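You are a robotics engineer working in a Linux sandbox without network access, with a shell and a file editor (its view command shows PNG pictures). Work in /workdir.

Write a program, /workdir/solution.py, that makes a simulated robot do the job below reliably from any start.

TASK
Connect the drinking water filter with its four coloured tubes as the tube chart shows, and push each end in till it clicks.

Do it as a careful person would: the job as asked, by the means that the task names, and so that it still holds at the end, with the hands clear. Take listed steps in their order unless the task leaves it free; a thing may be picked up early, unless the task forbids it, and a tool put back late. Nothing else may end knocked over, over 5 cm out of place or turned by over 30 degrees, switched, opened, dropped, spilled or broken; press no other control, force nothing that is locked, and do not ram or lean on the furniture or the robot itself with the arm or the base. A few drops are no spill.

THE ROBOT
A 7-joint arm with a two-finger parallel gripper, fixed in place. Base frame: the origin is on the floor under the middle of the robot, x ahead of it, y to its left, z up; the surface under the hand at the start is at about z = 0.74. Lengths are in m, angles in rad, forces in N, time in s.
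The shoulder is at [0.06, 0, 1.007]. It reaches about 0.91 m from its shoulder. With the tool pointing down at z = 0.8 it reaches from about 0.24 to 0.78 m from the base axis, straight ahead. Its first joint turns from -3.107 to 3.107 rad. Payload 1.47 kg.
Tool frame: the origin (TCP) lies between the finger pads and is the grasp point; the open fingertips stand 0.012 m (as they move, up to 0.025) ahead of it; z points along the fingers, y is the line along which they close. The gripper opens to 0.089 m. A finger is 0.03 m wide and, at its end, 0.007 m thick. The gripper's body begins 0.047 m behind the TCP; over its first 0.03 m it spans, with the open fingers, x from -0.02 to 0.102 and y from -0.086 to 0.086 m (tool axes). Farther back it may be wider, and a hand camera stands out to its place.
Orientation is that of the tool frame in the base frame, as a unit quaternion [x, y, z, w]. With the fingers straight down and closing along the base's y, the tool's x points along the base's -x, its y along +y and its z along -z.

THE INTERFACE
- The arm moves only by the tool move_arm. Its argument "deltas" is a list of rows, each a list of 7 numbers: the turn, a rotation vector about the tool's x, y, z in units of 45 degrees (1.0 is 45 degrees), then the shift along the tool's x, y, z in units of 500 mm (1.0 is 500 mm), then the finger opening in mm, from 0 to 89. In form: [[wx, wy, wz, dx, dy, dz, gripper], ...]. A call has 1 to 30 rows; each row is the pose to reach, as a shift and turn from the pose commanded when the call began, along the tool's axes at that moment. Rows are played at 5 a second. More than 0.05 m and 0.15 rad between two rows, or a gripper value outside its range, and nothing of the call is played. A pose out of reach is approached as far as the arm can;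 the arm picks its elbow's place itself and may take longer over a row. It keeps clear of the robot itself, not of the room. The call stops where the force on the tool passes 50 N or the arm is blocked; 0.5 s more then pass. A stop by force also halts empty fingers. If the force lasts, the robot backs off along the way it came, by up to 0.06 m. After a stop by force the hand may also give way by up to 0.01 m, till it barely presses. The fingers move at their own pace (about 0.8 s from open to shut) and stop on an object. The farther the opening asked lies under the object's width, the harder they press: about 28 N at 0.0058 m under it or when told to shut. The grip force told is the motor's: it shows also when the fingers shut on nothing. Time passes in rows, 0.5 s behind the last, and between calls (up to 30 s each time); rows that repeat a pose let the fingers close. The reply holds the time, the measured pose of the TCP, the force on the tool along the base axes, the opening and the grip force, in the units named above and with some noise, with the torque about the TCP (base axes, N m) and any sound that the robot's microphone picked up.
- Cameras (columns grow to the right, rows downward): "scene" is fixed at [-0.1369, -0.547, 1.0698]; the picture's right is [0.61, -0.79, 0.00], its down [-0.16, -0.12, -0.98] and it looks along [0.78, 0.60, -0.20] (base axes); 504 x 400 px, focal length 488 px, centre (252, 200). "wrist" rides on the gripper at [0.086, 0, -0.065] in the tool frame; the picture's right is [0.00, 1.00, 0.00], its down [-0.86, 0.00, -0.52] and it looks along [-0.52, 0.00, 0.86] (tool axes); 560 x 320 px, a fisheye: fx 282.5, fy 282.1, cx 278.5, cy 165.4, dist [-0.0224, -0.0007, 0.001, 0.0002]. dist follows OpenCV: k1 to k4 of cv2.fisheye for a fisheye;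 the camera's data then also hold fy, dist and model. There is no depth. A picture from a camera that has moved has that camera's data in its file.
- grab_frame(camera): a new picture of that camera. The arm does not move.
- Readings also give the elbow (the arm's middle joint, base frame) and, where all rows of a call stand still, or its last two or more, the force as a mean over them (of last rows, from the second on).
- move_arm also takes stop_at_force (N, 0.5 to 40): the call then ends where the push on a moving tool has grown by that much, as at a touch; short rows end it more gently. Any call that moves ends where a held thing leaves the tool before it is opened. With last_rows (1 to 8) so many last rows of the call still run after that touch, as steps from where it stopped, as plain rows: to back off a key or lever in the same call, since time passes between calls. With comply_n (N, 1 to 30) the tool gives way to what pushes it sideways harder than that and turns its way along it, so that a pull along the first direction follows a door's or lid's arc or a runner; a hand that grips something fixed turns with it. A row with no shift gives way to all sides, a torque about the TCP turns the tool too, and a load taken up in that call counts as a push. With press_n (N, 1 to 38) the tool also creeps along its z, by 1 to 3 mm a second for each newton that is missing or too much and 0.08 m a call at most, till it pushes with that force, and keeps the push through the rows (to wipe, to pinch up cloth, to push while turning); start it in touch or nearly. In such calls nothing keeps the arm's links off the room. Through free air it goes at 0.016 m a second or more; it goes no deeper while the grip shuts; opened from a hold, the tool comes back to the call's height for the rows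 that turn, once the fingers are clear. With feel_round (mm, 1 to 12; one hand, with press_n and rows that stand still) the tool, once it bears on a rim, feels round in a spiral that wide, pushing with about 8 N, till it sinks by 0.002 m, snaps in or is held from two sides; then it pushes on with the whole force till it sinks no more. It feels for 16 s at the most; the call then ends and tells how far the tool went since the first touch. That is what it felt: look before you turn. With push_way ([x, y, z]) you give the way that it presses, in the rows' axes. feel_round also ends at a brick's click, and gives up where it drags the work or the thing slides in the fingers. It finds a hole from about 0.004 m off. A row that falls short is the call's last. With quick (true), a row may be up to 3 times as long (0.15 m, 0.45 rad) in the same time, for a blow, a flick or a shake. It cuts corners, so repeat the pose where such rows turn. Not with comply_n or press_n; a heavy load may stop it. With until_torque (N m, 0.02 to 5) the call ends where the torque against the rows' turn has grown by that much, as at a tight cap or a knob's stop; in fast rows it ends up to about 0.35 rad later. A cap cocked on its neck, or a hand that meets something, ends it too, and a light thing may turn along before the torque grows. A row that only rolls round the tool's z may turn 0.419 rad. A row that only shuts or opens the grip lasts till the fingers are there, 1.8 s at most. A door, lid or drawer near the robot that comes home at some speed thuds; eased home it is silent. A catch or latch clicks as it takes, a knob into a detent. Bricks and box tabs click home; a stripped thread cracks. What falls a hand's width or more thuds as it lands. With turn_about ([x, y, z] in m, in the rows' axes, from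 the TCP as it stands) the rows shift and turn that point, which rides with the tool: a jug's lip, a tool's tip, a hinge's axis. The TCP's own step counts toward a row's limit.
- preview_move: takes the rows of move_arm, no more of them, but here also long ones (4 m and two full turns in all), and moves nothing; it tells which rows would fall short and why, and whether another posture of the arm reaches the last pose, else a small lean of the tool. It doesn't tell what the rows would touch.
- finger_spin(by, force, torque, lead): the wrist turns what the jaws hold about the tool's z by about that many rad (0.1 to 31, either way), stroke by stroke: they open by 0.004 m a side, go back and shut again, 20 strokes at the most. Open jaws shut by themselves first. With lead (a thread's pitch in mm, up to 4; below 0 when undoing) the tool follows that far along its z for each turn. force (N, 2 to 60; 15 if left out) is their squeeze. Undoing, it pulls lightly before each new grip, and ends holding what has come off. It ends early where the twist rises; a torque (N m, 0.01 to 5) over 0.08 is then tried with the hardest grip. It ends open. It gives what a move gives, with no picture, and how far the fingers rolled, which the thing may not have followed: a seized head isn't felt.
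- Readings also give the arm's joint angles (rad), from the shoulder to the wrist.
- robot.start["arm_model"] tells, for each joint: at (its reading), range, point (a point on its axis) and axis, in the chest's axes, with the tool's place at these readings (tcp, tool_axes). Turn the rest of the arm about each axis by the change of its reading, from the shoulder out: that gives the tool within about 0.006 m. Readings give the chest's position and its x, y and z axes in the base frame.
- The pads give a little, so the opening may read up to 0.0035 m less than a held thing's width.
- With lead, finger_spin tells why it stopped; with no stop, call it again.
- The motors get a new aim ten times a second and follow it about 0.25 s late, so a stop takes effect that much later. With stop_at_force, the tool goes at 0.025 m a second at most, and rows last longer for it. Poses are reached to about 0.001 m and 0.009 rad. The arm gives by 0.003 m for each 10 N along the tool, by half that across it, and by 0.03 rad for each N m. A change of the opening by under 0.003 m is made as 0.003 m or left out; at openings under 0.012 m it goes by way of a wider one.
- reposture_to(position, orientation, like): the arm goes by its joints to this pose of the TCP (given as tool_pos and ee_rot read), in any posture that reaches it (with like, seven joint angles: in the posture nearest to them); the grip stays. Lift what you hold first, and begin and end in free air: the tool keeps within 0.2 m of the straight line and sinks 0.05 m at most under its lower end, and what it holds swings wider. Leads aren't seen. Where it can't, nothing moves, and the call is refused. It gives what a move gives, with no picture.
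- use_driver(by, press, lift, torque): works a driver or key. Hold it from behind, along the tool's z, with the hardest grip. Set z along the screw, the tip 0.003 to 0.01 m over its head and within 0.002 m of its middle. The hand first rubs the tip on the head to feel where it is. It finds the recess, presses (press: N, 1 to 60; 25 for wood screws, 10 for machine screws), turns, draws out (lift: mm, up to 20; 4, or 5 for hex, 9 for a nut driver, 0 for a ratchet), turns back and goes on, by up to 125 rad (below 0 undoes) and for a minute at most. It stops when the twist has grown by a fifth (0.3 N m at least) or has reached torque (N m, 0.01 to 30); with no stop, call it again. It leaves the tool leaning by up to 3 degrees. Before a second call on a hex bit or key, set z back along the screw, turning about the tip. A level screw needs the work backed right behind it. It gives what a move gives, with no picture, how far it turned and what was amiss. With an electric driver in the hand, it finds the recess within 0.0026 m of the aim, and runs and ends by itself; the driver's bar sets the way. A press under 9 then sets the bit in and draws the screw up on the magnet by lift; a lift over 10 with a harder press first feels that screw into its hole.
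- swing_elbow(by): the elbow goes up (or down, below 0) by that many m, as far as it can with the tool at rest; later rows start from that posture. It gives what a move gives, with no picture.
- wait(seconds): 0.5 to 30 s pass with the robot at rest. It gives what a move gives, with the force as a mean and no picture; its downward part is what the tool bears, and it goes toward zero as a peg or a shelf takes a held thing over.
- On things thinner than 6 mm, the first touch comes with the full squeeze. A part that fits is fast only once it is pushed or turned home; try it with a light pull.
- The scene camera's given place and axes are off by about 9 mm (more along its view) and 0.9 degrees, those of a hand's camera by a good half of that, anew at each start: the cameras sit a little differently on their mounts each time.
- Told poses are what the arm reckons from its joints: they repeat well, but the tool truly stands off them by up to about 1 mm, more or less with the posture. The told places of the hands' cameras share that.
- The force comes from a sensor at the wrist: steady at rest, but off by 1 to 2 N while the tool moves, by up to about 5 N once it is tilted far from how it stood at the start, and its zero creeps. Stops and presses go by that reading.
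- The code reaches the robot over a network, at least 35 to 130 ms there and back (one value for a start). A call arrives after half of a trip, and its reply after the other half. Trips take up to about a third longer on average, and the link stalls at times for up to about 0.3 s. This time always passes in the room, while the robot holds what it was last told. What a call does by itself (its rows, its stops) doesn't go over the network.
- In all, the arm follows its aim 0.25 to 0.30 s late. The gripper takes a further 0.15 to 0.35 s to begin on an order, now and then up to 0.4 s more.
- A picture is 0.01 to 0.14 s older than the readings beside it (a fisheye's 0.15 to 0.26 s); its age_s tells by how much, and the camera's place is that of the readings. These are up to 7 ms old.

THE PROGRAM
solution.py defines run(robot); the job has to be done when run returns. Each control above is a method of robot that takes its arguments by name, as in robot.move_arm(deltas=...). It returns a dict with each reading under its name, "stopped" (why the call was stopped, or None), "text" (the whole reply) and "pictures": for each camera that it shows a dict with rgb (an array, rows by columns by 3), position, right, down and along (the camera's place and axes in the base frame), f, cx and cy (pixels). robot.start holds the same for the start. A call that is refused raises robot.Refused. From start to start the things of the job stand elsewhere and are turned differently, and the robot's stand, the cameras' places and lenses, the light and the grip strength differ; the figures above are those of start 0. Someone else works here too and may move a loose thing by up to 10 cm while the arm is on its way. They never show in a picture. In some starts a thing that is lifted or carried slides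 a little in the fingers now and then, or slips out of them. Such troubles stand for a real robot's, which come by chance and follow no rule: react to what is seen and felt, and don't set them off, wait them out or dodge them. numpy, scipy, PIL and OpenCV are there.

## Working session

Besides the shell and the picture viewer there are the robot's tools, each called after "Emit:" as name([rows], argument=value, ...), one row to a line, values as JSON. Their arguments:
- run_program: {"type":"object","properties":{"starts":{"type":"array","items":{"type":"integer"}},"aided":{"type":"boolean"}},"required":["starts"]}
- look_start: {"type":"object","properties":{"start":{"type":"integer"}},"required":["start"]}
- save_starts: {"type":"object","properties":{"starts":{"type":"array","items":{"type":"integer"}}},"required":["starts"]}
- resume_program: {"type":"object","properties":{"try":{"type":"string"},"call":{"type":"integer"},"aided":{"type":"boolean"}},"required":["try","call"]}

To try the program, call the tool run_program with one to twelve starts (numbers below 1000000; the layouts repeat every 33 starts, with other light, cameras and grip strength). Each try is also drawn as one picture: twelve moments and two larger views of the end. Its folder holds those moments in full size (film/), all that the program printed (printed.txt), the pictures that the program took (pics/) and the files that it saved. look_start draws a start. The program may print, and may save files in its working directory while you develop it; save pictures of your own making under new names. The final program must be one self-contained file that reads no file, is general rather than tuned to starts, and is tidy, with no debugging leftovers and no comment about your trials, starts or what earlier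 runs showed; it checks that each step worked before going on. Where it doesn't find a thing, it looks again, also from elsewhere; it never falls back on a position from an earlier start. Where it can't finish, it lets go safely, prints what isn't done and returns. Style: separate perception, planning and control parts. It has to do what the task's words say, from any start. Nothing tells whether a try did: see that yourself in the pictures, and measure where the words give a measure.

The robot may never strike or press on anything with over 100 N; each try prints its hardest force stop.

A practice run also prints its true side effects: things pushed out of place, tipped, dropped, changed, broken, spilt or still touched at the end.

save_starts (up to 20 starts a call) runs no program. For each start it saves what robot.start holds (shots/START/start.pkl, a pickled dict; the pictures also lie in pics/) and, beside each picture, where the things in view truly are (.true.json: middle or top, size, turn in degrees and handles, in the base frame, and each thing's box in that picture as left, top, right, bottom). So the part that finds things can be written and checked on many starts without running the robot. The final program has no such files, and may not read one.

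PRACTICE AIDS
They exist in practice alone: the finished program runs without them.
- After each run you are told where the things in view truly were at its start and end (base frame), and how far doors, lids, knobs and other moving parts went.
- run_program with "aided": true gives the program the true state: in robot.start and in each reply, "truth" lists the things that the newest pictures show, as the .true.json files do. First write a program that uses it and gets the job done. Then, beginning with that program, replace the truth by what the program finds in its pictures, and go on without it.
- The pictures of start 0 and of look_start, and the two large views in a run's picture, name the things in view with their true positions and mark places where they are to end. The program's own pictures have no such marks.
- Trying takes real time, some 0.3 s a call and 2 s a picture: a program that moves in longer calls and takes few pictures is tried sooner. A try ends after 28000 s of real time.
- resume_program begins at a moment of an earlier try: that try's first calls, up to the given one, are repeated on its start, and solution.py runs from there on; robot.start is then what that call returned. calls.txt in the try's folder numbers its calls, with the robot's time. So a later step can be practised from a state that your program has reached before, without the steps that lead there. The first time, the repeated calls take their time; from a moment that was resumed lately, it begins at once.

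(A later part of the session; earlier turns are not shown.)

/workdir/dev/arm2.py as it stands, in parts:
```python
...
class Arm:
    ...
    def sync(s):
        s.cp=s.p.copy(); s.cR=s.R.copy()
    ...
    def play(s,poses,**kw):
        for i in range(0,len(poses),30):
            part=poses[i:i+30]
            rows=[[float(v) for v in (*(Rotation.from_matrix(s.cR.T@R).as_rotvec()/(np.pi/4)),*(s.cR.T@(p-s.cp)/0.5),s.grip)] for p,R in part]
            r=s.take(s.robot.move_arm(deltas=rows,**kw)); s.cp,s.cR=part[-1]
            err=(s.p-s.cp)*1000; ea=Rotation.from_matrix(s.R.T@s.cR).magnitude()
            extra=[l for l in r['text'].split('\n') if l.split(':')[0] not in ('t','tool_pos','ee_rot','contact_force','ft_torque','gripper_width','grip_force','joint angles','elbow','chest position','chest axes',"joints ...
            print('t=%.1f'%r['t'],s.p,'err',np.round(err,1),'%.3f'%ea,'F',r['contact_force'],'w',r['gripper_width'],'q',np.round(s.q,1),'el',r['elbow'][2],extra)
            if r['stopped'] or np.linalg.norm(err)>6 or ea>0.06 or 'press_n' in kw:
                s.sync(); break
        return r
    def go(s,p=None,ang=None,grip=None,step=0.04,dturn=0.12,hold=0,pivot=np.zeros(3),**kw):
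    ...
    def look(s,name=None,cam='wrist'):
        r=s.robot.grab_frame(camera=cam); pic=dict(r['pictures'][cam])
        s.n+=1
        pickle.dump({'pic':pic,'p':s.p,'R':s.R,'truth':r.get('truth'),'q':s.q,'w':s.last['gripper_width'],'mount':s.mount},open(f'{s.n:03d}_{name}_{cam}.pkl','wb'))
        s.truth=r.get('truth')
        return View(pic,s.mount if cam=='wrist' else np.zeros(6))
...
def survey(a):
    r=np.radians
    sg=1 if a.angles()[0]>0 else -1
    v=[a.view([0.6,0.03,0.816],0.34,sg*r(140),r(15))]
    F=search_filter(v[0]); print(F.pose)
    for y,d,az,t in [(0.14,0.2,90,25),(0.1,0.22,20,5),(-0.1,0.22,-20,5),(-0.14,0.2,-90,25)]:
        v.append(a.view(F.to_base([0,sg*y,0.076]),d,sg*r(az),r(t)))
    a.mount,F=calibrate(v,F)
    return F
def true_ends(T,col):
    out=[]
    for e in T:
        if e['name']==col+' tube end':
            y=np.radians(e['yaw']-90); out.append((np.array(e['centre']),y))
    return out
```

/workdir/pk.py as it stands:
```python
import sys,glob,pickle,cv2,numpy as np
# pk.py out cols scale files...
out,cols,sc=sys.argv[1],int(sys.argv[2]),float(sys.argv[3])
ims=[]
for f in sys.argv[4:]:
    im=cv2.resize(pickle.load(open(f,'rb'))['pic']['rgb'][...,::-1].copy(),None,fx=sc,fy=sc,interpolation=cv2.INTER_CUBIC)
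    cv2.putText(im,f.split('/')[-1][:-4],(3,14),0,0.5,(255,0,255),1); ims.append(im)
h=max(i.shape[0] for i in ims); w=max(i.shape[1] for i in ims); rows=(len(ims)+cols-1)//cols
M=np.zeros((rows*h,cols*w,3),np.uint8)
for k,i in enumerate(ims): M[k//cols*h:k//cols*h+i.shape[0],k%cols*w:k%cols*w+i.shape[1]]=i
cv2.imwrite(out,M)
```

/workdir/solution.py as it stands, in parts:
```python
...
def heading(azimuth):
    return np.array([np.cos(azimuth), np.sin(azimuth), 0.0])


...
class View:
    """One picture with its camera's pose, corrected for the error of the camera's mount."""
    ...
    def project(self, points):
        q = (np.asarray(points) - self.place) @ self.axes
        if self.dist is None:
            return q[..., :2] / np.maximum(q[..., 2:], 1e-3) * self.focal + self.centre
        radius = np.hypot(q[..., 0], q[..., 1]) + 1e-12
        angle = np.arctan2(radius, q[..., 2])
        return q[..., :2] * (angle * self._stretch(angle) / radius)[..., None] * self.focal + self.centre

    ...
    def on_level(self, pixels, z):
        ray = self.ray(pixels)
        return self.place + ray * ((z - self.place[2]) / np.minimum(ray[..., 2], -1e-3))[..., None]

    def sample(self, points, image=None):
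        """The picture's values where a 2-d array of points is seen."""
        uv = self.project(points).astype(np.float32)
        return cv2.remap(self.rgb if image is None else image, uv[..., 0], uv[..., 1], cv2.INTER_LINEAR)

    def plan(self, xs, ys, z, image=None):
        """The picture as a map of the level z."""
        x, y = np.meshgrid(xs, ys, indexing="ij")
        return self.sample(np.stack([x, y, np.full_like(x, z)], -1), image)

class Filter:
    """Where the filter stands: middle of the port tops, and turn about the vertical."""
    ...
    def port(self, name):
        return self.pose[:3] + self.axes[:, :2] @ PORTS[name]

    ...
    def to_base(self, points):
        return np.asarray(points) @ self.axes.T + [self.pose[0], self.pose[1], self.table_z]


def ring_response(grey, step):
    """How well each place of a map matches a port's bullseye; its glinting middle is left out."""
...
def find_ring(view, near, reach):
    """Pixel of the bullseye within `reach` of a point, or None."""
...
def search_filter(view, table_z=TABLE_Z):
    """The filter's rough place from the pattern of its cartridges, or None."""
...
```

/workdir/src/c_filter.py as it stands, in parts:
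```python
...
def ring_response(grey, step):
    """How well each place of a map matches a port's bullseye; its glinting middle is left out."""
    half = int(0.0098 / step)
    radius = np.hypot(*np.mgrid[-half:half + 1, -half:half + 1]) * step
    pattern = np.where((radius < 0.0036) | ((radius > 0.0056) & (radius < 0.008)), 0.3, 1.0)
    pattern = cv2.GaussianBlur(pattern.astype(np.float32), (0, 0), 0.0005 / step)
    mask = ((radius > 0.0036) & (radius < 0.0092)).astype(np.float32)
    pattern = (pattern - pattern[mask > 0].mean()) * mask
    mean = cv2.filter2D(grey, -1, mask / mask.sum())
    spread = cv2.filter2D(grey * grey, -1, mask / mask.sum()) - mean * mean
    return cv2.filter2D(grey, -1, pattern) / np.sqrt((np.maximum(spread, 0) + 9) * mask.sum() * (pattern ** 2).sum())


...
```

View /workdir/viz/a.png

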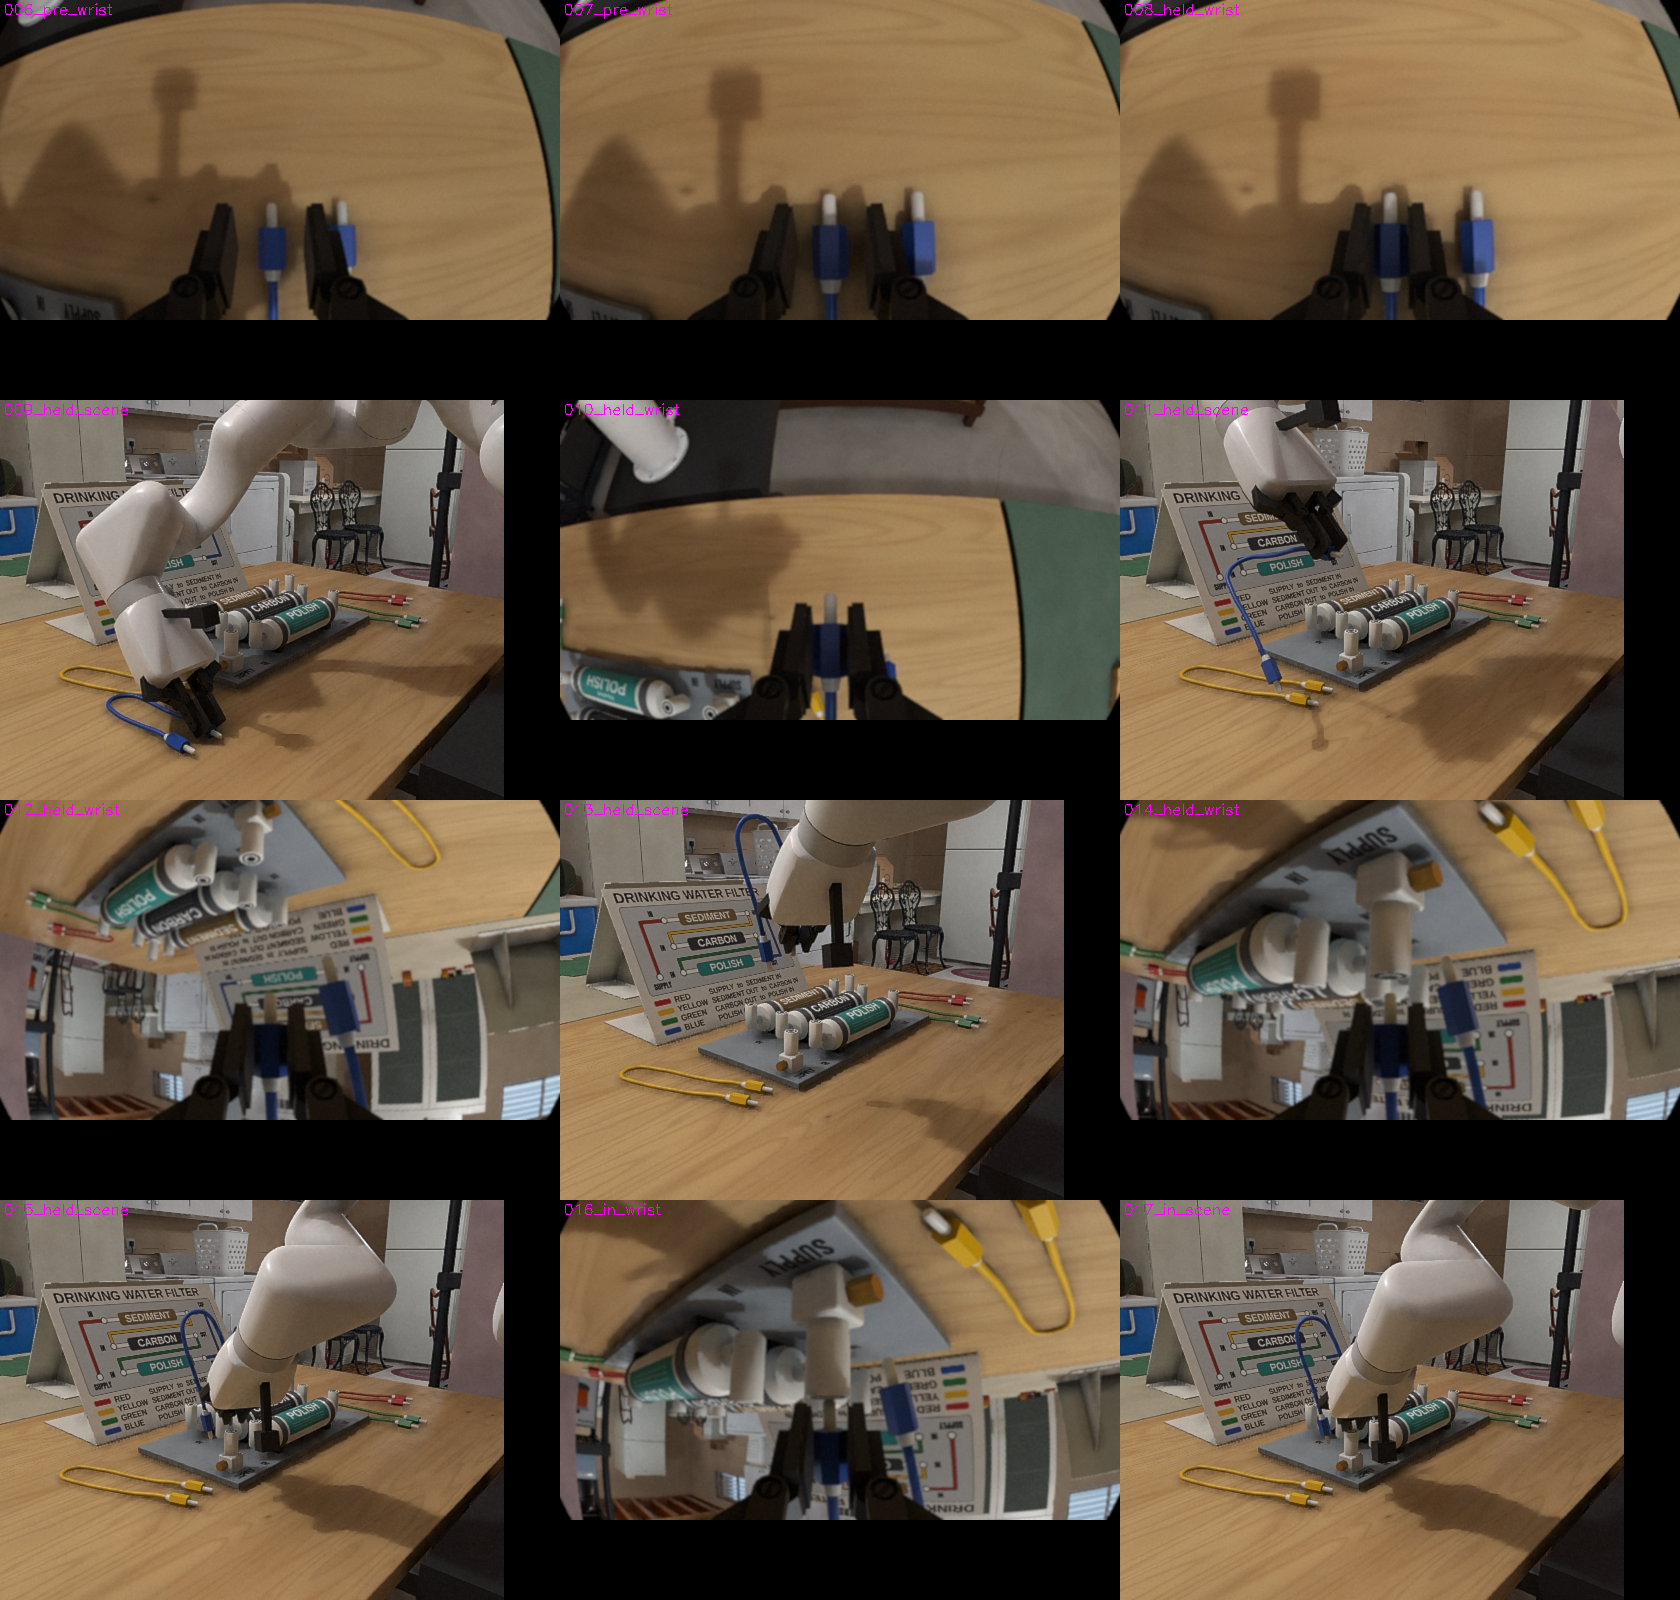

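```bash
cd /workdir; cat > t4.py <<'E'
import solution as S, pickle, numpy as np, cv2, json
def ld(f,m=None):
    d=pickle.load(open(f,'rb')); return S.View(d['pic'],d['mount'] if m is None else m)
m=np.array([3.42,4.39,5.28,-8.81,2.9,0.75])/1000
out=[]
def strip(v,c,az):
    A,B=np.meshgrid(np.arange(-0.015,0.015,0.0001),np.arange(-0.035,0.035,0.0001),indexing='ij')
    P=np.array(c)+B[...,None]*S.heading(az)+A[...,None]*S.heading(az+np.pi/2)
    uv=v.project(P).astype(np.float32)
    im=cv2.remap(v.rgb,uv[...,0],uv[...,1],cv2.INTER_CUBIC)
    for k in range(0,700,10): im[:6 if k%50 else 14,k]=255
    for k in range(0,300,10): im[k,:6 if k%50 else 14]=255
    out.append(im)
strip(ld('runs/007_start4/007_pre_wrist.pkl'),[0.379,0.328,0.7475],np.radians(179))
strip(ld('runs/007_start4/008_held_wrist.pkl'),[0.38,0.372,0.7475],np.radians(180))
strip(ld('runs/005_start0/c3_wrist.pkl',m),[0.616,0.319,0.748],np.radians(167))
strip(ld('runs/005_start0/c5_wrist.pkl',m),[0.486,-0.211,0.7475],np.radians(209))
strip(ld('runs/005_start0/c1_wrist.pkl',m),[0.616,0.319,0.748],np.radians(167))
strip(ld('runs/005_start0/c7_wrist.pkl',m),[0.609,-0.3,0.7475],np.radians(207))
cv2.imwrite('viz/a.png',np.vstack([np.hstack(out[i:i+2]) for i in (0,2,4)])[...,::-1])
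E
python3 t4.py
```

```text
(no output)
```

View /workdir/viz/a.png

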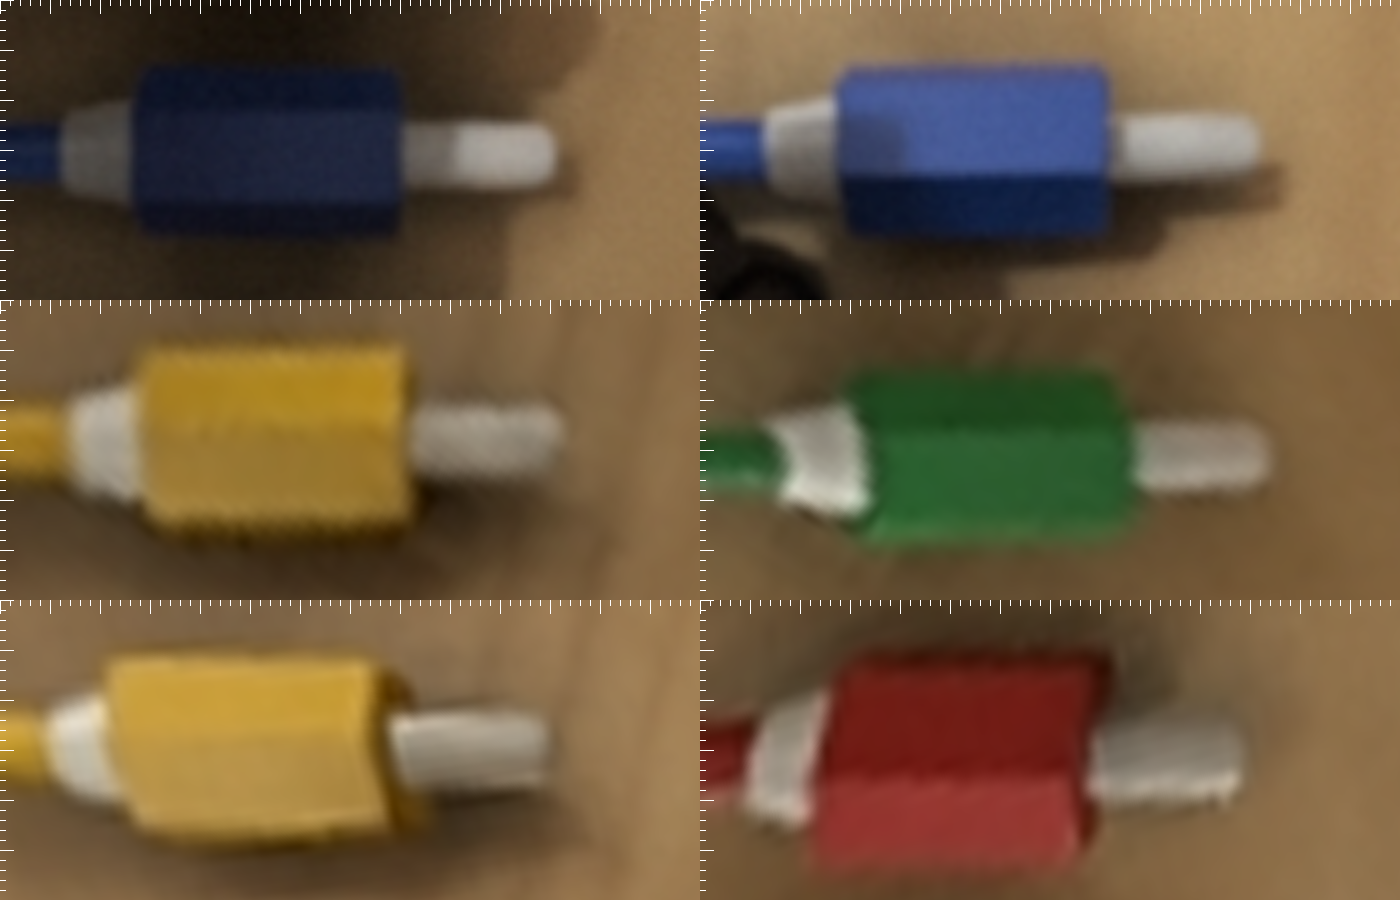

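```bash
cd /workdir; cat > t5.py <<'E'
import solution as S, pickle, numpy as np, cv2, json,glob
from scipy.optimize import least_squares
from scipy.special import erf
def ld(f,m=None):
    d=pickle.load(open(f,'rb')); return S.View(d['pic'],np.array([4.6,0.8,-9.6,4.2,-1.5,7.5])/1000 if m is None else m)
V=[ld(f) for f in sorted(glob.glob('runs/007_start4/00[1-5]*.pkl'))]
F=S.Filter([0.5482,0.0054,0.8165,0.0296])
rows=[]
for v in V:
    row=[]
    for n in S.PORTS:
        P=F.port(n); g=np.arange(-40,41)*0.0004
        im=v.plan(P[0]+g,P[1]+g,P[2]); sc=S.ring_response(im.astype(np.float32).mean(-1),0.0004)[30:-30,30:-30].max()
        im=cv2.resize(im,None,fx=2,fy=2); cv2.putText(im,'%.2f %.0f'%(sc,np.linalg.norm(P-v.place)*1000),(2,12),0,0.45,(255,255,0),1); row.append(im)
    rows.append(np.hstack(row))
cv2.imwrite('viz/a.png',np.vstack(rows)[...,::-1])
# radial profile from sharp start
m=np.array([3.42,4.39,5.28,-8.81,2.9,0.75])/1000
v=S.View(pickle.load(open('runs/005_start0/c1_wrist.pkl','rb'))['pic'],m); F=S.Filter([0.5521,0.0444,0.8167,np.radians(1.378)])
P=v.on_level(S.find_ring(v,F.port('SUPPLY'),0.003),0.8167)
r,t=np.meshgrid(np.arange(0,0.012,0.0004),np.linspace(0,6.28,60),indexing='ij')
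print(np.c_[r[:,0]*1000,v.sample(P+np.stack([r*np.cos(t),r*np.sin(t),0*r],-1)).mean((1,2))].T.round(1))
E
python3 t5.py
```

```text
[[  0.    0.4   0.8   1.2   1.6   2.    2.4   2.8   3.2   3.6   4.    4.4   4.8   5.2   5.6   6.    6.4   6.8   7.2   7.6   8.    8.4   8.8   9.2   9.6  10.   10.4  10.8  11.2  11.6]
 [ 23.   22.9  23.1  23.6  23.9  23.3  21.3  26.   46.2  89.9 140.8 181.1 203.  200.1 167.2 119.4  84.5  75.2  75.3  84.3 117.9 167.3 199.2 206.7 197.  179.3 159.4 147.7 142.3 138.3]]
```

View /workdir/viz/a.png

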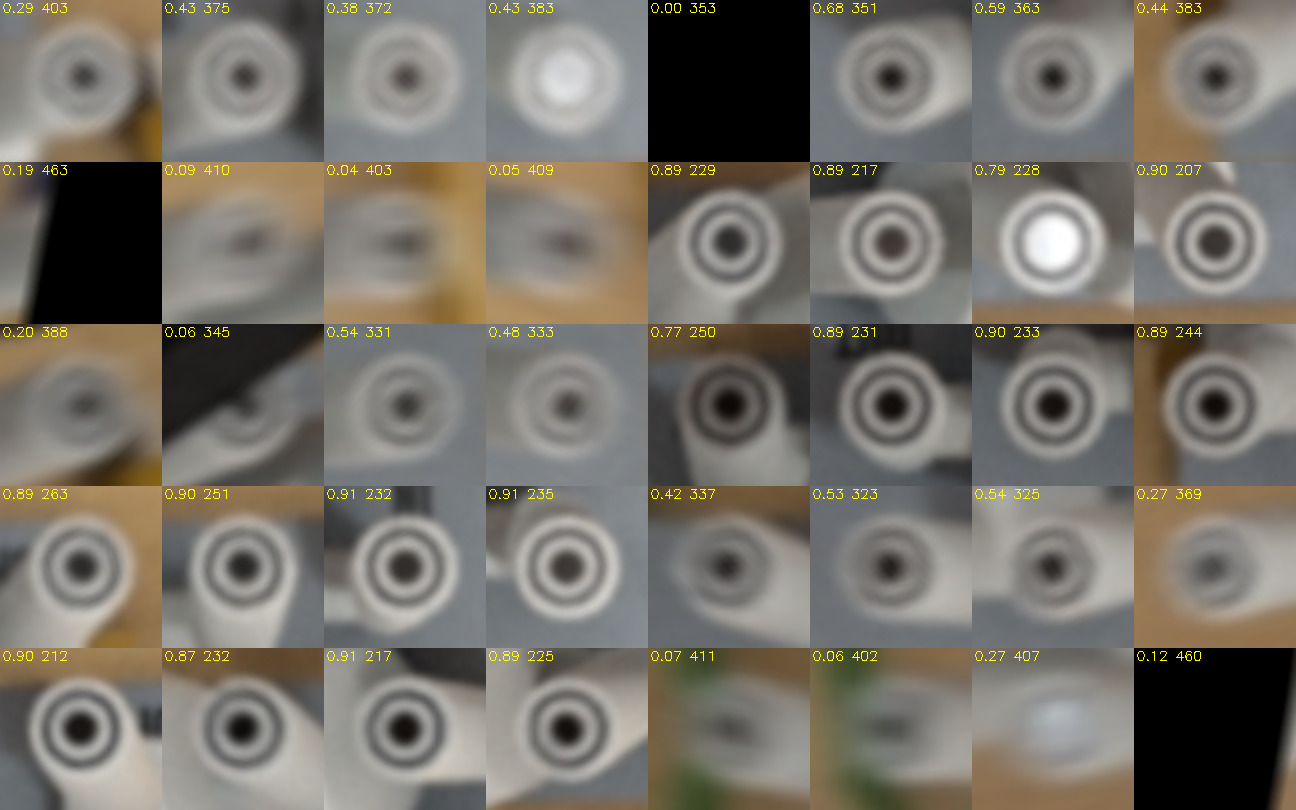

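```bash
cd /workdir; sed -i 's/(radius > 0.0056) \& (radius < 0.008)), 0.3/(radius > 0.0058) \& (radius < 0.0082)), 0.3/; s/(radius < 0.0036) |/(radius < 0.0038) |/; s/mask = ((radius > 0.0036) \& (radius < 0.0092))/mask = ((radius > 0.004) \& (radius < 0.0094))/' src/c_filter.py
python3 - <<'E'
s=open('/workdir/dev/arm2.py').read()
s=s.replace("[(0.14,0.2,90,25),(0.1,0.22,20,5),(-0.1,0.22,-20,5),(-0.14,0.2,-90,25)]","[(0.14,0.2,140,35),(0.14,0.17,60,5),(0.0,0.21,0,5),(-0.14,0.17,-60,5),(-0.14,0.2,-140,35)]")
s=s.replace("'mean force","'mean force").replace("not in ('t',","not in ('t','mean force',")
s+='''
def grasp_point(al,clear=0.001):
    d=np.array([-np.cos(al),0,np.sin(al)]); e=np.array([np.sin(al),0,np.cos(al)]); o=0.0074-clear
    return np.array([-0.015,0,0.025])-o*d+((o+0.0066)*np.tan(al)+0.002)*e
def ends(a,col):
    print([(e['centre'],e.get('yaw'),e.get('tilt')) for e in a.truth if e['name']==col+' tube end'])
'''
open('/workdir/dev/arm2.py','w').write(s)
E
cat > dev/e3.py <<'E'
def run(robot):
    r=np.radians
    a=Arm(robot); T=robot.start['truth']
    F=survey(a)
    for col,port,psi,k in (('blue','SUPPLY',150,0),('green','POLISH OUT',-150,1)):
        al=r(45); G=grasp_point(al)
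        c,az=sorted(true_ends(T,col),key=lambda e:e[0][1])[k]; az=az%(2*np.pi)-2*np.pi*k; c[2]=0.7474
        s=c+heading(az)*0.0045
        a.go([0.4,0.2*(1-2*k),1.1],[1.5*(1-2*k),0]); a.go(s+[0.05,0,0.15],[az,np.pi/2-al],grip=32,pivot=G)
        a.go(s+[0,0,0.02],pivot=G)
        a.go(s,pivot=G,hold=2,step=0.01)
        a.go(grip=0,hold=4); a.look('held')
        a.go(s+[0,0,0.3],pivot=G,hold=2); a.look('held','scene'); ends(a,col)
        P=F.port(port)
        a.go(P+[-0.05,0.0,0.2],[r(psi),-al],pivot=G,hold=4); a.look('held'); a.look('held','scene'); ends(a,col)
        a.go(P+[0,0,0.1],pivot=G,hold=1)
        a.go(P+[0,0,0.021],pivot=G,hold=4,step=0.02); a.look('held'); a.look('held','scene'); ends(a,col); print(P)
        for k in range(14):
            a.go(P+[0,0,0.016-k*0.002],pivot=G,hold=1)
            if a.last['contact_force'][2]>35: break
        a.look('in'); ends(a,col)
        a.sync(); a.go(grip=30,hold=3); a.go(a.cp-a.cR[:,2]*0.08,hold=3); a.look('out'); a.look('out','scene'); ends(a,col)
        a.go(a.cp+[0,0,0.2])
E
cat src/a_head.py src/b_view.py src/c_filter.py dev/arm2.py dev/e3.py > solution.py
```

```text
(no output)
```

Emit:
run_program(starts=[4], aided=true)

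```text
start 4: the program ran to its end; ended at 116 s after 81 calls; force stops 0; side effects: none; picture: runs/008_start4/film.png
truly, at the start (base frame, m): red tube middle [0.544, -0.366, 0.744]; red tube end middle [0.444, -0.369, 0.747], turned -76.0 degrees; red tube end middle [0.455, -0.411, 0.747], turned -76.0 degrees; yellow tube middle [0.586, 0.316, 0.744]; yellow tube end middle [0.457, 0.296, 0.747], turned -72.0 degrees; yellow tube end middle [0.471, 0.255, 0.747], turned -71.0 degrees; green tube middle [0.491, -0.244, 0.744]; green tube end middle [0.363, -0.225, 0.747], turned -89.0 degrees; green tube end middle [0.364, -0.269, 0.747], turned -89.0 degrees; blue tube middle [0.477, 0.349, 0.744]; blue tube end middle [0.38, 0.372, 0.747], turned -90.0 degrees; blue tube end middle [0.379, 0.328, 0.747], turned -91.0 degrees; drinking water filter middle [0.549, 0.005, 0.778], turned -88.0 degrees
truly, at the end (base frame, m): red tube middle [0.544, -0.366, 0.744]; red tube end middle [0.444, -0.369, 0.747], turned -76.0 degrees; red tube end middle [0.455, -0.411, 0.747], turned -76.0 degrees; yellow tube middle [0.586, 0.316, 0.744]; yellow tube end middle [0.457, 0.296, 0.747], turned -72.0 degrees; yellow tube end middle [0.471, 0.255, 0.747], turned -71.0 degrees; green tube middle [0.529, -0.169, 0.918]; green tube end middle [0.481, -0.122, 0.822], turned -59.0 degrees; green tube end middle [0.528, -0.167, 0.775], turned -57.0 degrees; blue tube middle [0.492, 0.216, 0.907]; blue tube end middle [0.49, 0.216, 0.801], turned -120.0 degrees; blue tube end middle [0.471, 0.188, 0.822], turned -120.0 degrees; drinking water filter middle [0.549, 0.005, 0.778], turned -88.0 degrees
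[ 0.4618 -0.1326  0.8597] err [0.6 0.1 0.4] 0.004 F [-0.4, 0.5, 0.2] w 0.0167 q [-1.3 -0.1  0.7  2.6  1.4  0.7  0.9] el 1.302 []
[([0.482, -0.121, 0.842], -60.0, 1), ([0.53, -0.168, 0.774], -55.0, 13)]
[ 0.4802 -0.1217  0.8162]
t=98.7 [ 0.4618 -0.1331  0.8551] err [ 0.6 -0.4  0.8] 0.004 F [-0.4, 0.3, 0.2] w 0.0167 q [-1.3 -0.1  0.7  2.6  1.4  0.7  0.9] el 1.3022 []
t=99.7 [ 0.4616 -0.1329  0.8537] err [ 0.4 -0.2  1.4] 0.004 F [-0.3, 0.4, 0.1] w 0.0167 q [-1.3 -0.1  0.7  2.6  1.4  0.7  0.9] el 1.3018 []
t=100.7 [ 0.4611 -0.133   0.852 ] err [-0.1 -0.3  1.7] 0.002 F [-1.6, 0.8, 2.3] w 0.0167 q [-1.3 -0.1  0.7  2.6  1.4  0.7  0.9] el 1.3018 []
t=101.7 [ 0.4615 -0.1328  0.8506] err [ 0.3 -0.1  2.3] 0.004 F [-2.0, 1.4, 4.1] w 0.0167 q [-1.3 -0.1  0.7  2.6  1.4  0.7  0.9] el 1.3021 []
t=102.7 [ 0.4615 -0.1329  0.8501] err [ 0.3 -0.2  3.8] 0.003 F [-2.5, 1.6, 7.2] w 0.0167 q [-1.3 -0.1  0.7  2.6  1.4  0.7  0.9] el 1.3021 []
t=103.7 [ 0.4618 -0.133   0.849 ] err [ 0.6 -0.3  4.7] 0.008 F [-3.6, 2.6, 10.9] w 0.0167 q [-1.3 -0.   0.7  2.6  1.4  0.7  0.9] el 1.302 []
t=104.7 [ 0.4617 -0.1326  0.8458] err [0.5 0.1 3.5] 0.005 F [-3.1, 1.9, 8.3] w 0.0167 q [-1.3 -0.   0.7  2.6  1.4  0.7  0.8] el 1.3011 []
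t=105.8 [ 0.4617 -0.1326  0.8454] err [0.5 0.1 5.1] 0.007 F [-4.0, 2.5, 11.3] w 0.0167 q [-1.3 -0.   0.7  2.6  1.4  0.7  0.8] el 1.301 []
t=106.8 [ 0.4619 -0.1328  0.8449] err [ 0.7 -0.1  6.6] 0.010 F [-5.1, 3.1, 15.2] w 0.0167 q [-1.3 -0.   0.7  2.6  1.4  0.7  0.8] el 1.3011 []
t=107.8 [ 0.4621 -0.1338  0.8435] err [ 1.  -1.   7.4] 0.022 F [-8.9, 6.4, 33.5] w 0.0173 q [-1.3 -0.   0.7  2.6  1.5  0.7  0.8] el 1.2999 []
t=108.8 [ 0.4614 -0.1331  0.833 ] err [ 0.7 -0.1 -0.6] 0.005 F [-6.9, 5.3, 32.0] w 0.0167 q [-1.3  0.   0.7  2.6  1.5  0.7  0.8] el 1.299 ['heard: snap']
t=109.8 [ 0.4614 -0.1332  0.8329] err [ 0.7 -0.2  1.3] 0.003 F [-7.2, 7.4, 38.7] w 0.0167 q [-1.3  0.   0.7  2.6  1.5  0.7  0.8] el 1.2991 []
[([0.481, -0.122, 0.821], -59.0, 0), ([0.528, -0.167, 0.775], -57.0, 10)]
t=112.1 [ 0.462  -0.1338  0.8332] err [ 0.6 -0.6  0.3] 0.004 F [-0.3, 0.4, 0.5] w 0.0296 q [-1.3  0.   0.7  2.6  1.5  0.7  0.8] el 1.2991 []
t=113.8 [ 0.4101 -0.1606  0.8756] err [ -1.    1.9 -12.2] 0.035 F [-0.3, 0.4, 0.4] w 0.0296 q [-1.3 -0.2  0.6  2.7  1.3  0.9  0.9] el 1.302 []
[([0.481, -0.122, 0.822], -59.0, 0), ([0.528, -0.167, 0.775], -57.0, 10)]
t=115.7 [ 0.4092 -0.161   1.0754] err [-0.9 -0.4 -0.2] 0.002 F [-0.3, 0.3, 0.2] w 0.0296 q [-1.4 -0.6  0.4  2.4  1.   1.4  1.4] el 1.277 []
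```

```bash
cd /workdir; cut -c1-200 runs/008_start4/printed.txt | sed -n '9,42p' | sed 's/q \[.*el [0-9.]*//' ; python3 pk.py viz/a.png 3 1 runs/008_start4/0{12,14,15,17,19,21,23,24}*.pkl runs/008_start4/film/none 2>/dev/null; ls runs/008_start4/*.pkl | xargs -n1 basename | tr '\n' ' '; python3 pk.py viz/a.png 3 1 runs/008_start4/0{11,13,14,15,17,19,21,23,24}*.pkl
```

```text
cal 23 0.19 0.33 [ 4.2 -0.2 -9.5 -0.1 -0.5  5.8] [0.5482 0.0055 0.8162 0.0315]
t=24.8 [0.3997 0.1998 1.1002] err [-0.3 -0.2  0.2] 0.003 F [0.1, 0.1, -0.1] w 0.0887  []
t=29.8 [0.4465 0.3281 0.919 ] err [-0.1  0.4 -0.3] 0.002 F [0.1, -0.5, 0.1] w 0.0325  []
t=31.2 [0.3965 0.3275 0.7897] err [-0.1 -0.2  0.4] 0.002 F [0.4, -0.9, 0.2] w 0.0325  []
t=32.8 [0.3965 0.3278 0.7695] err [-0.1  0.1  0.2] 0.004 F [0.2, -0.7, 0.0] w 0.0325  []
t=35.0 [0.3965 0.3278 0.7696] err [-0.1  0.1  0.3] 0.004 F [0.3, -0.5, 0.2] w 0.0167  []
t=37.7 [0.3964 0.3277 1.0698] err [-0.2  0.   0.5] 0.002 F [0.1, -1.0, -0.4] w 0.0167  []
[([0.431, 0.376, 0.894], -132.0, 38), ([0.379, 0.328, 1.048], -91.0, 90)]
t=42.8 [0.4009 0.1991 1.0386] err [-0.6  0.   0.3] 0.005 F [-0.8, 0.0, 0.3] w 0.0167  []
[([0.441, 0.216, 1.001], -120.0, 12), ([0.42, 0.188, 1.021], -120.0, 1)]
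t=44.3 [0.4514 0.1995 0.9386] err [-0.1  0.4  0.3] 0.006 F [-0.9, 0.1, 0.0] w 0.0167  []
t=46.5 [0.4512 0.1993 0.8593] err [-0.3  0.2  0. ] 0.005 F [-1.1, 0.2, 0.3] w 0.0167  []
[([0.491, 0.216, 0.821], -120.0, 12), ([0.47, 0.189, 0.842], -120.0, 1)]
[0.4704 0.1881 0.8162]
t=47.7 [0.4514 0.1993 0.8547] err [-0.1  0.2  0.4] 0.005 F [-0.9, 0.0, 0.2] w 0.0167  []
t=48.7 [0.4511 0.1992 0.8525] err [-0.4  0.1  0.2] 0.005 F [-0.9, 0.2, 0.1] w 0.0167  []
t=49.7 [0.4519 0.1989 0.851 ] err [ 0.4 -0.2  0.7] 0.006 F [1.1, -0.7, 2.1] w 0.0167  []
t=50.7 [0.4519 0.199  0.85  ] err [ 0.4 -0.1  1.7] 0.006 F [0.8, -1.6, 4.7] w 0.0167  []
t=51.7 [0.4518 0.1992 0.8495] err [0.3 0.1 3.2] 0.008 F [0.1, -2.4, 7.7] w 0.0167  []
t=52.7 [0.452  0.1993 0.8486] err [0.5 0.2 4.3] 0.008 F [-2.6, -2.0, 11.2] w 0.0167  []
t=53.7 [0.4516 0.1991 0.8449] err [0.1 0.  2.6] 0.005 F [-1.4, -1.4, 7.8] w 0.0167  []
t=54.8 [0.4516 0.1992 0.8444] err [0.1 0.1 4.1] 0.008 F [-3.2, -1.9, 11.5] w 0.0167  []
t=55.8 [0.4517 0.1993 0.8438] err [0.2 0.2 5.5] 0.010 F [-4.6, -2.7, 16.5] w 0.0167  []
t=56.8 [0.4518 0.1995 0.8433] err [0.3 0.4 7. ] 0.015 F [-5.9, -2.9, 19.7] w 0.0167  []
t=57.8 [0.452  0.1991 0.836 ] err [ 0.8 -0.2  2. ] 0.008 F [-4.2, -4.2, 25.3] w 0.0167  ['heard: snap']
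t=58.8 [0.4523 0.199  0.8342] err [ 1.1 -0.3  2.2] 0.007 F [-4.2, -4.1, 25.6] w 0.0167  []
t=59.8 [0.4522 0.1991 0.8341] err [ 1.  -0.2  4.1] 0.011 F [-5.8, -4.7, 31.4] w 0.0167  []
t=60.8 [0.4522 0.1991 0.834 ] err [ 1.  -0.2  6. ] 0.012 F [-7.2, -5.3, 37.0] w 0.0167  []
[([0.49, 0.216, 0.801], -120.0, 12), ([0.471, 0.188, 0.822], -120.0, 0)]
t=63.1 [0.4527 0.1995 0.8341] err [0.5 0.4 0.1] 0.003 F [-0.9, 0.3, 0.4] w 0.0296  []
t=64.8 [0.4012 0.2278 0.8779] err [ -0.9  -0.5 -11.2] 0.028 F [-0.9, 0.1, 0.3] w 0.0296  []
[([0.49, 0.216, 0.801], -120.0, 12), ([0.471, 0.188, 0.822], -120.0, 0)]
t=66.7 [0.401  0.2274 1.078 ] err [-0.2 -0.4  0.1] 0.003 F [-0.9, -0.3, 0.2] w 0.0296  []
t=73.3 [ 0.4005 -0.085   1.0949] err [0.2 0.2 0.8] 0.003 F [0.1, -0.1, -0.3] w 0.0296  []
001_v_wrist.pkl 002_v_wrist.pkl 003_v_wrist.pkl 004_v_wrist.pkl 005_v_wrist.pkl 006_v_wrist.pkl 007_held_wrist.pkl 008_held_scene.pkl 009_held_wrist.pkl 010_held_scene.pkl 011_held_wrist.pkl 012_held_scene.pkl 013_in_wrist.pkl 014_out_wrist.pkl 015_out_scene.pkl 016_held_wrist.pkl 017_held_scene.pkl 018_held_wrist.pkl 019_held_scene.pkl 020_held_wrist.pkl 021_held_scene.pkl 022_in_wrist.pkl 023_out_wrist.pkl 024_out_scene.pkl 
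```

View /workdir/viz/a.png

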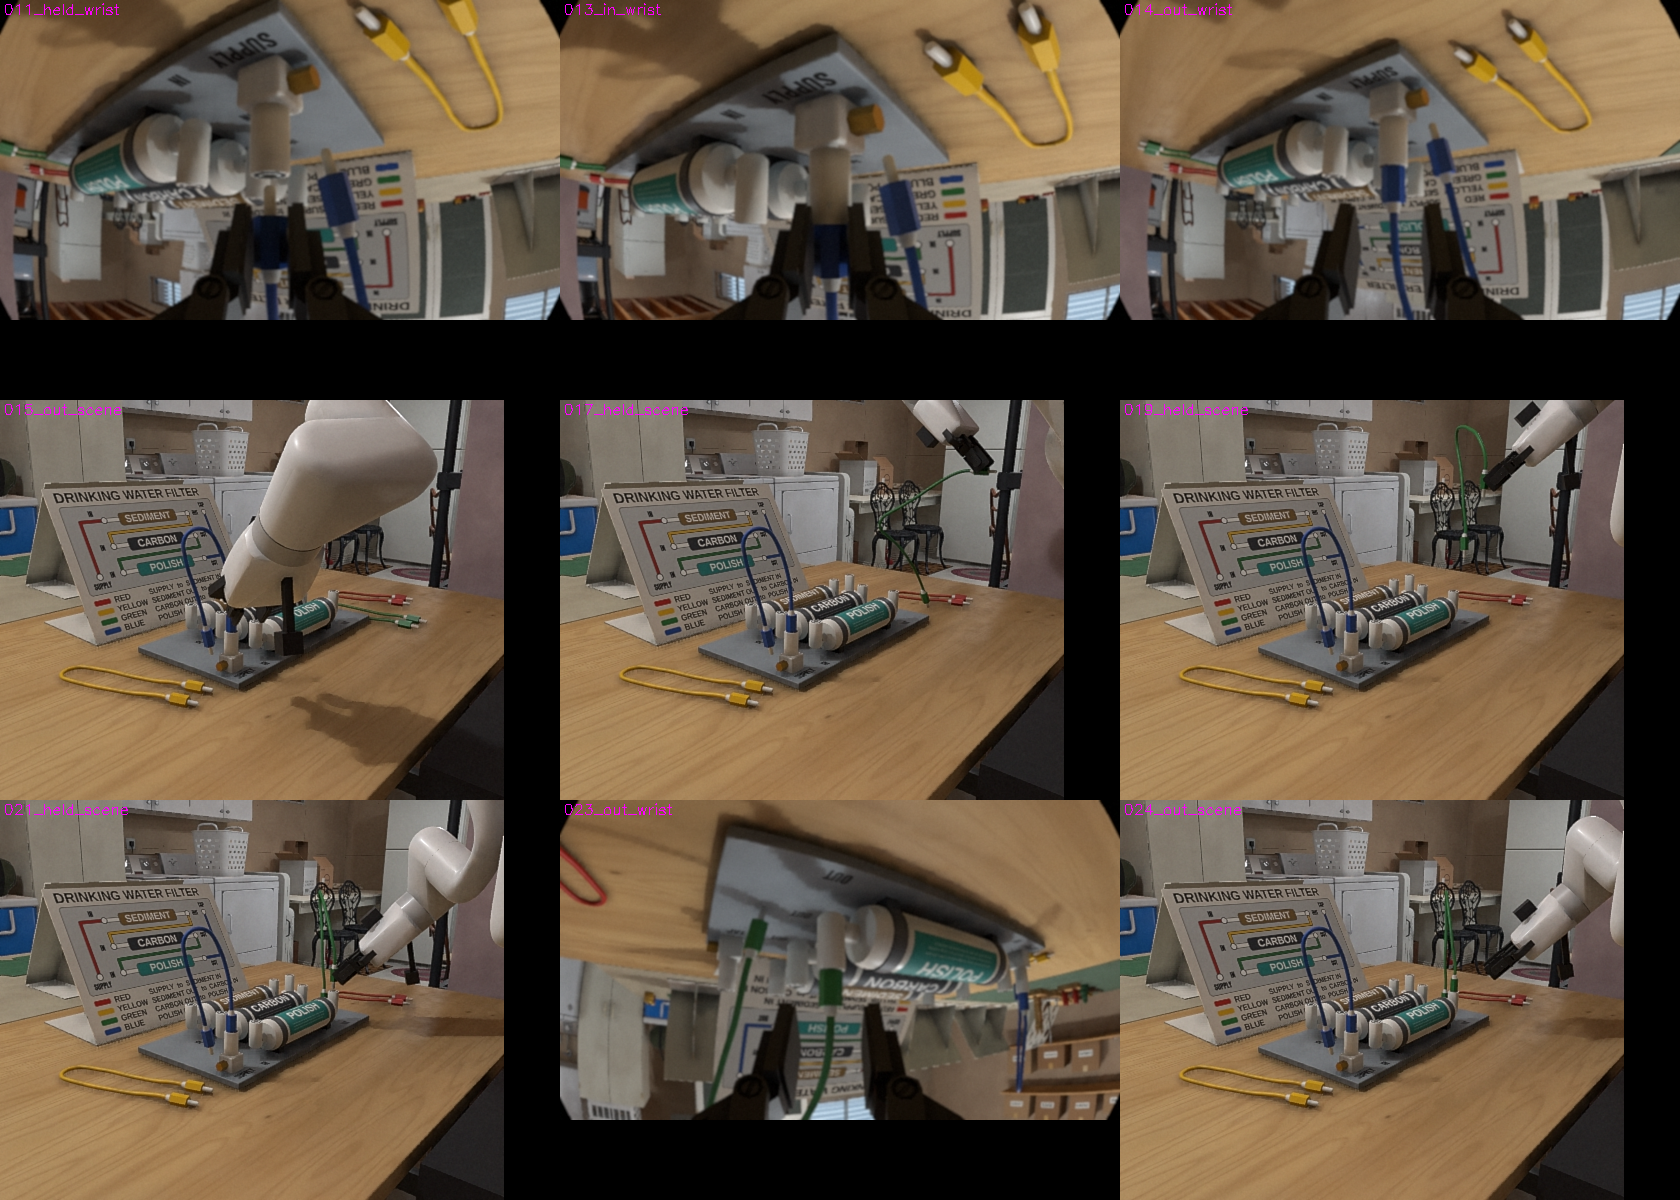

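```bash
cd /workdir; cat > t6.py <<'E'
import solution as S, pickle, numpy as np, cv2, json,glob,io,contextlib
W=700
img=np.full((W,2*W,3),255,np.uint8)
cols={'red':(0,0,255),'yellow':(0,190,220),'green':(0,160,0),'blue':(255,0,0),'wood':(90,120,150),'teal':(160,160,0),'brown':(0,40,80),'board':(128,128,128)}
def plot(px,c,k,g):
    px=px.reshape(-1,3).astype(float)
    for off,q in ((0,px+6),(W,px/g+6)):
        u=np.log(q[:,0]/q[:,1]); w=np.log(q[:,2]/q[:,1])
        for a,b in zip(u,w):
            x,y=int(W*0.45+a*170),int(W*0.42-b*170)
            if 0<=x<W and 0<=y<W: img[y,x+off]=cols[c]
for s in range(36):
    st=pickle.load(open(f'shots/{s}/start.pkl','rb')); v=S.View(st['pictures']['wrist'])
    with contextlib.redirect_stdout(io.StringIO()): F=S.search_filter(v)
    if F is None: continue
    caps=v.sample(F.to_base([[(r+dx,y*sg,0.062) for y in np.linspace(0.06,0.105,16) for dx in (-0.01,0,0.01)] for r in (-0.072,0,0.072) for sg in (1,-1)])).reshape(-1,3).astype(float)
    l=caps.sum(1); w=caps[(l>np.percentile(l,65))&(caps.max(1)<250)]; g=np.median(w/w[:,1:2],0)
    print(s,g.round(2),int(w[:,1].mean()),end=' | ')
    plot(v.sample(F.to_base([[(x,y,0) for y in np.linspace(-0.3,0.3,20)] for x in np.linspace(-0.27,-0.14,8)])),'wood',0,g)
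    plot(v.sample(F.to_base([[(-0.09,y,0.062) for y in np.linspace(-0.05,0.05,20)]])),'teal',0,g)
    plot(v.sample(F.to_base([[(0.052,y,0.055) for y in np.linspace(-0.05,0.05,20)]])),'brown',0,g)
    plot(v.sample(F.to_base([[(0.0,y,0.012) for y in np.linspace(0.17,0.2,20)]])),'board',0,g)
    for t in json.load(open(f'shots/{s}/pics/000_wrist.true.json'))['things']:
        if 'end' in t['name'] and 'yaw' in t:
            c=t['name'].split()[0]; az=np.radians(t['yaw']-90)
            A,B=np.meshgrid(np.arange(-0.03,0.03,0.001),np.arange(-0.02,0.02,0.001))
            im=v.sample(np.array(t['centre'])+A[...,None]*S.heading(az)+B[...,None]*S.heading(az+1.5708)); q=im/g+6
            sc={'red':np.log(q[...,0]/q[...,1]),'blue':np.log(q[...,2]/q[...,0]),'green':np.log(q[...,1]/q[...,0]),'yellow':np.log(q[...,1]/q[...,2])}[c]
            b=cv2.blur(sc,(21,13)); i,j=np.unravel_index(b[7:-7,11:-11].argmax(),b[7:-7,11:-11].shape)
            plot(im[i+2:i+13:2,j+2:j+21:2],c,0,g)
for k in range(-3,4):
    for off in (0,W):
        cv2.line(img,(off+int(W*.45+k*85),0),(off+int(W*.45+k*85),W),(220,220,220) if k else (0,0,0)); cv2.line(img,(off,int(W*.42-k*85)),(off+W,int(W*.42-k*85)),(220,220,220) if k else (0,0,0))
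cv2.imwrite('viz/a.png',img)
E
python3 t6.py
```

```text
0 [1.03 1.   0.92] 176 | 1 [1. 1. 1.] 183 | 2 [1.03 1.   0.94] 206 | 3 [0.98 1.   0.98] 200 | 4 [1.02 1.   0.97] 162 | 5 [0.99 1.   0.96] 209 | 6 [1.04 1.   0.93] 202 | 7 [0.98 1.   1.  ] 207 | 8 [1.05 1.   0.95] 186 | 9 [1.   1.   0.94] 188 | 10 [1.06 1.   0.91] 207 | 11 [1.03 1.   0.93] 177 | 12 [1.04 1.   0.92] 169 | 14 [1.01 1.   0.97] 175 | 15 [1.01 1.   0.98] 197 | 16 [1.1  1.   0.92] 193 | 17 [1.03 1.   0.94] 220 | 20 [1.08 1.   0.92] 177 | 21 [1.   1.   0.96] 205 | 22 [1.03 1.   0.95] 188 | 23 [1.01 1.   0.95] 206 | 24 [1.03 1.   0.92] 203 | 25 [1.06 1.   0.9 ] 184 | 26 [0.84 1.   1.1 ] 185 | 27 [1.03 1.   0.94] 213 | 28 [1.02 1.   0.95] 182 | 29 [1.01 1.   0.91] 213 | 30 [1.02 1.   0.93] 201 | 31 [1.   1.   0.94] 183 | 32 [0.98 1.   0.96] 221 | 33 [0.9  1.   1.02] 225 | 34 [1.02 1.   0.94] 185 | 
```

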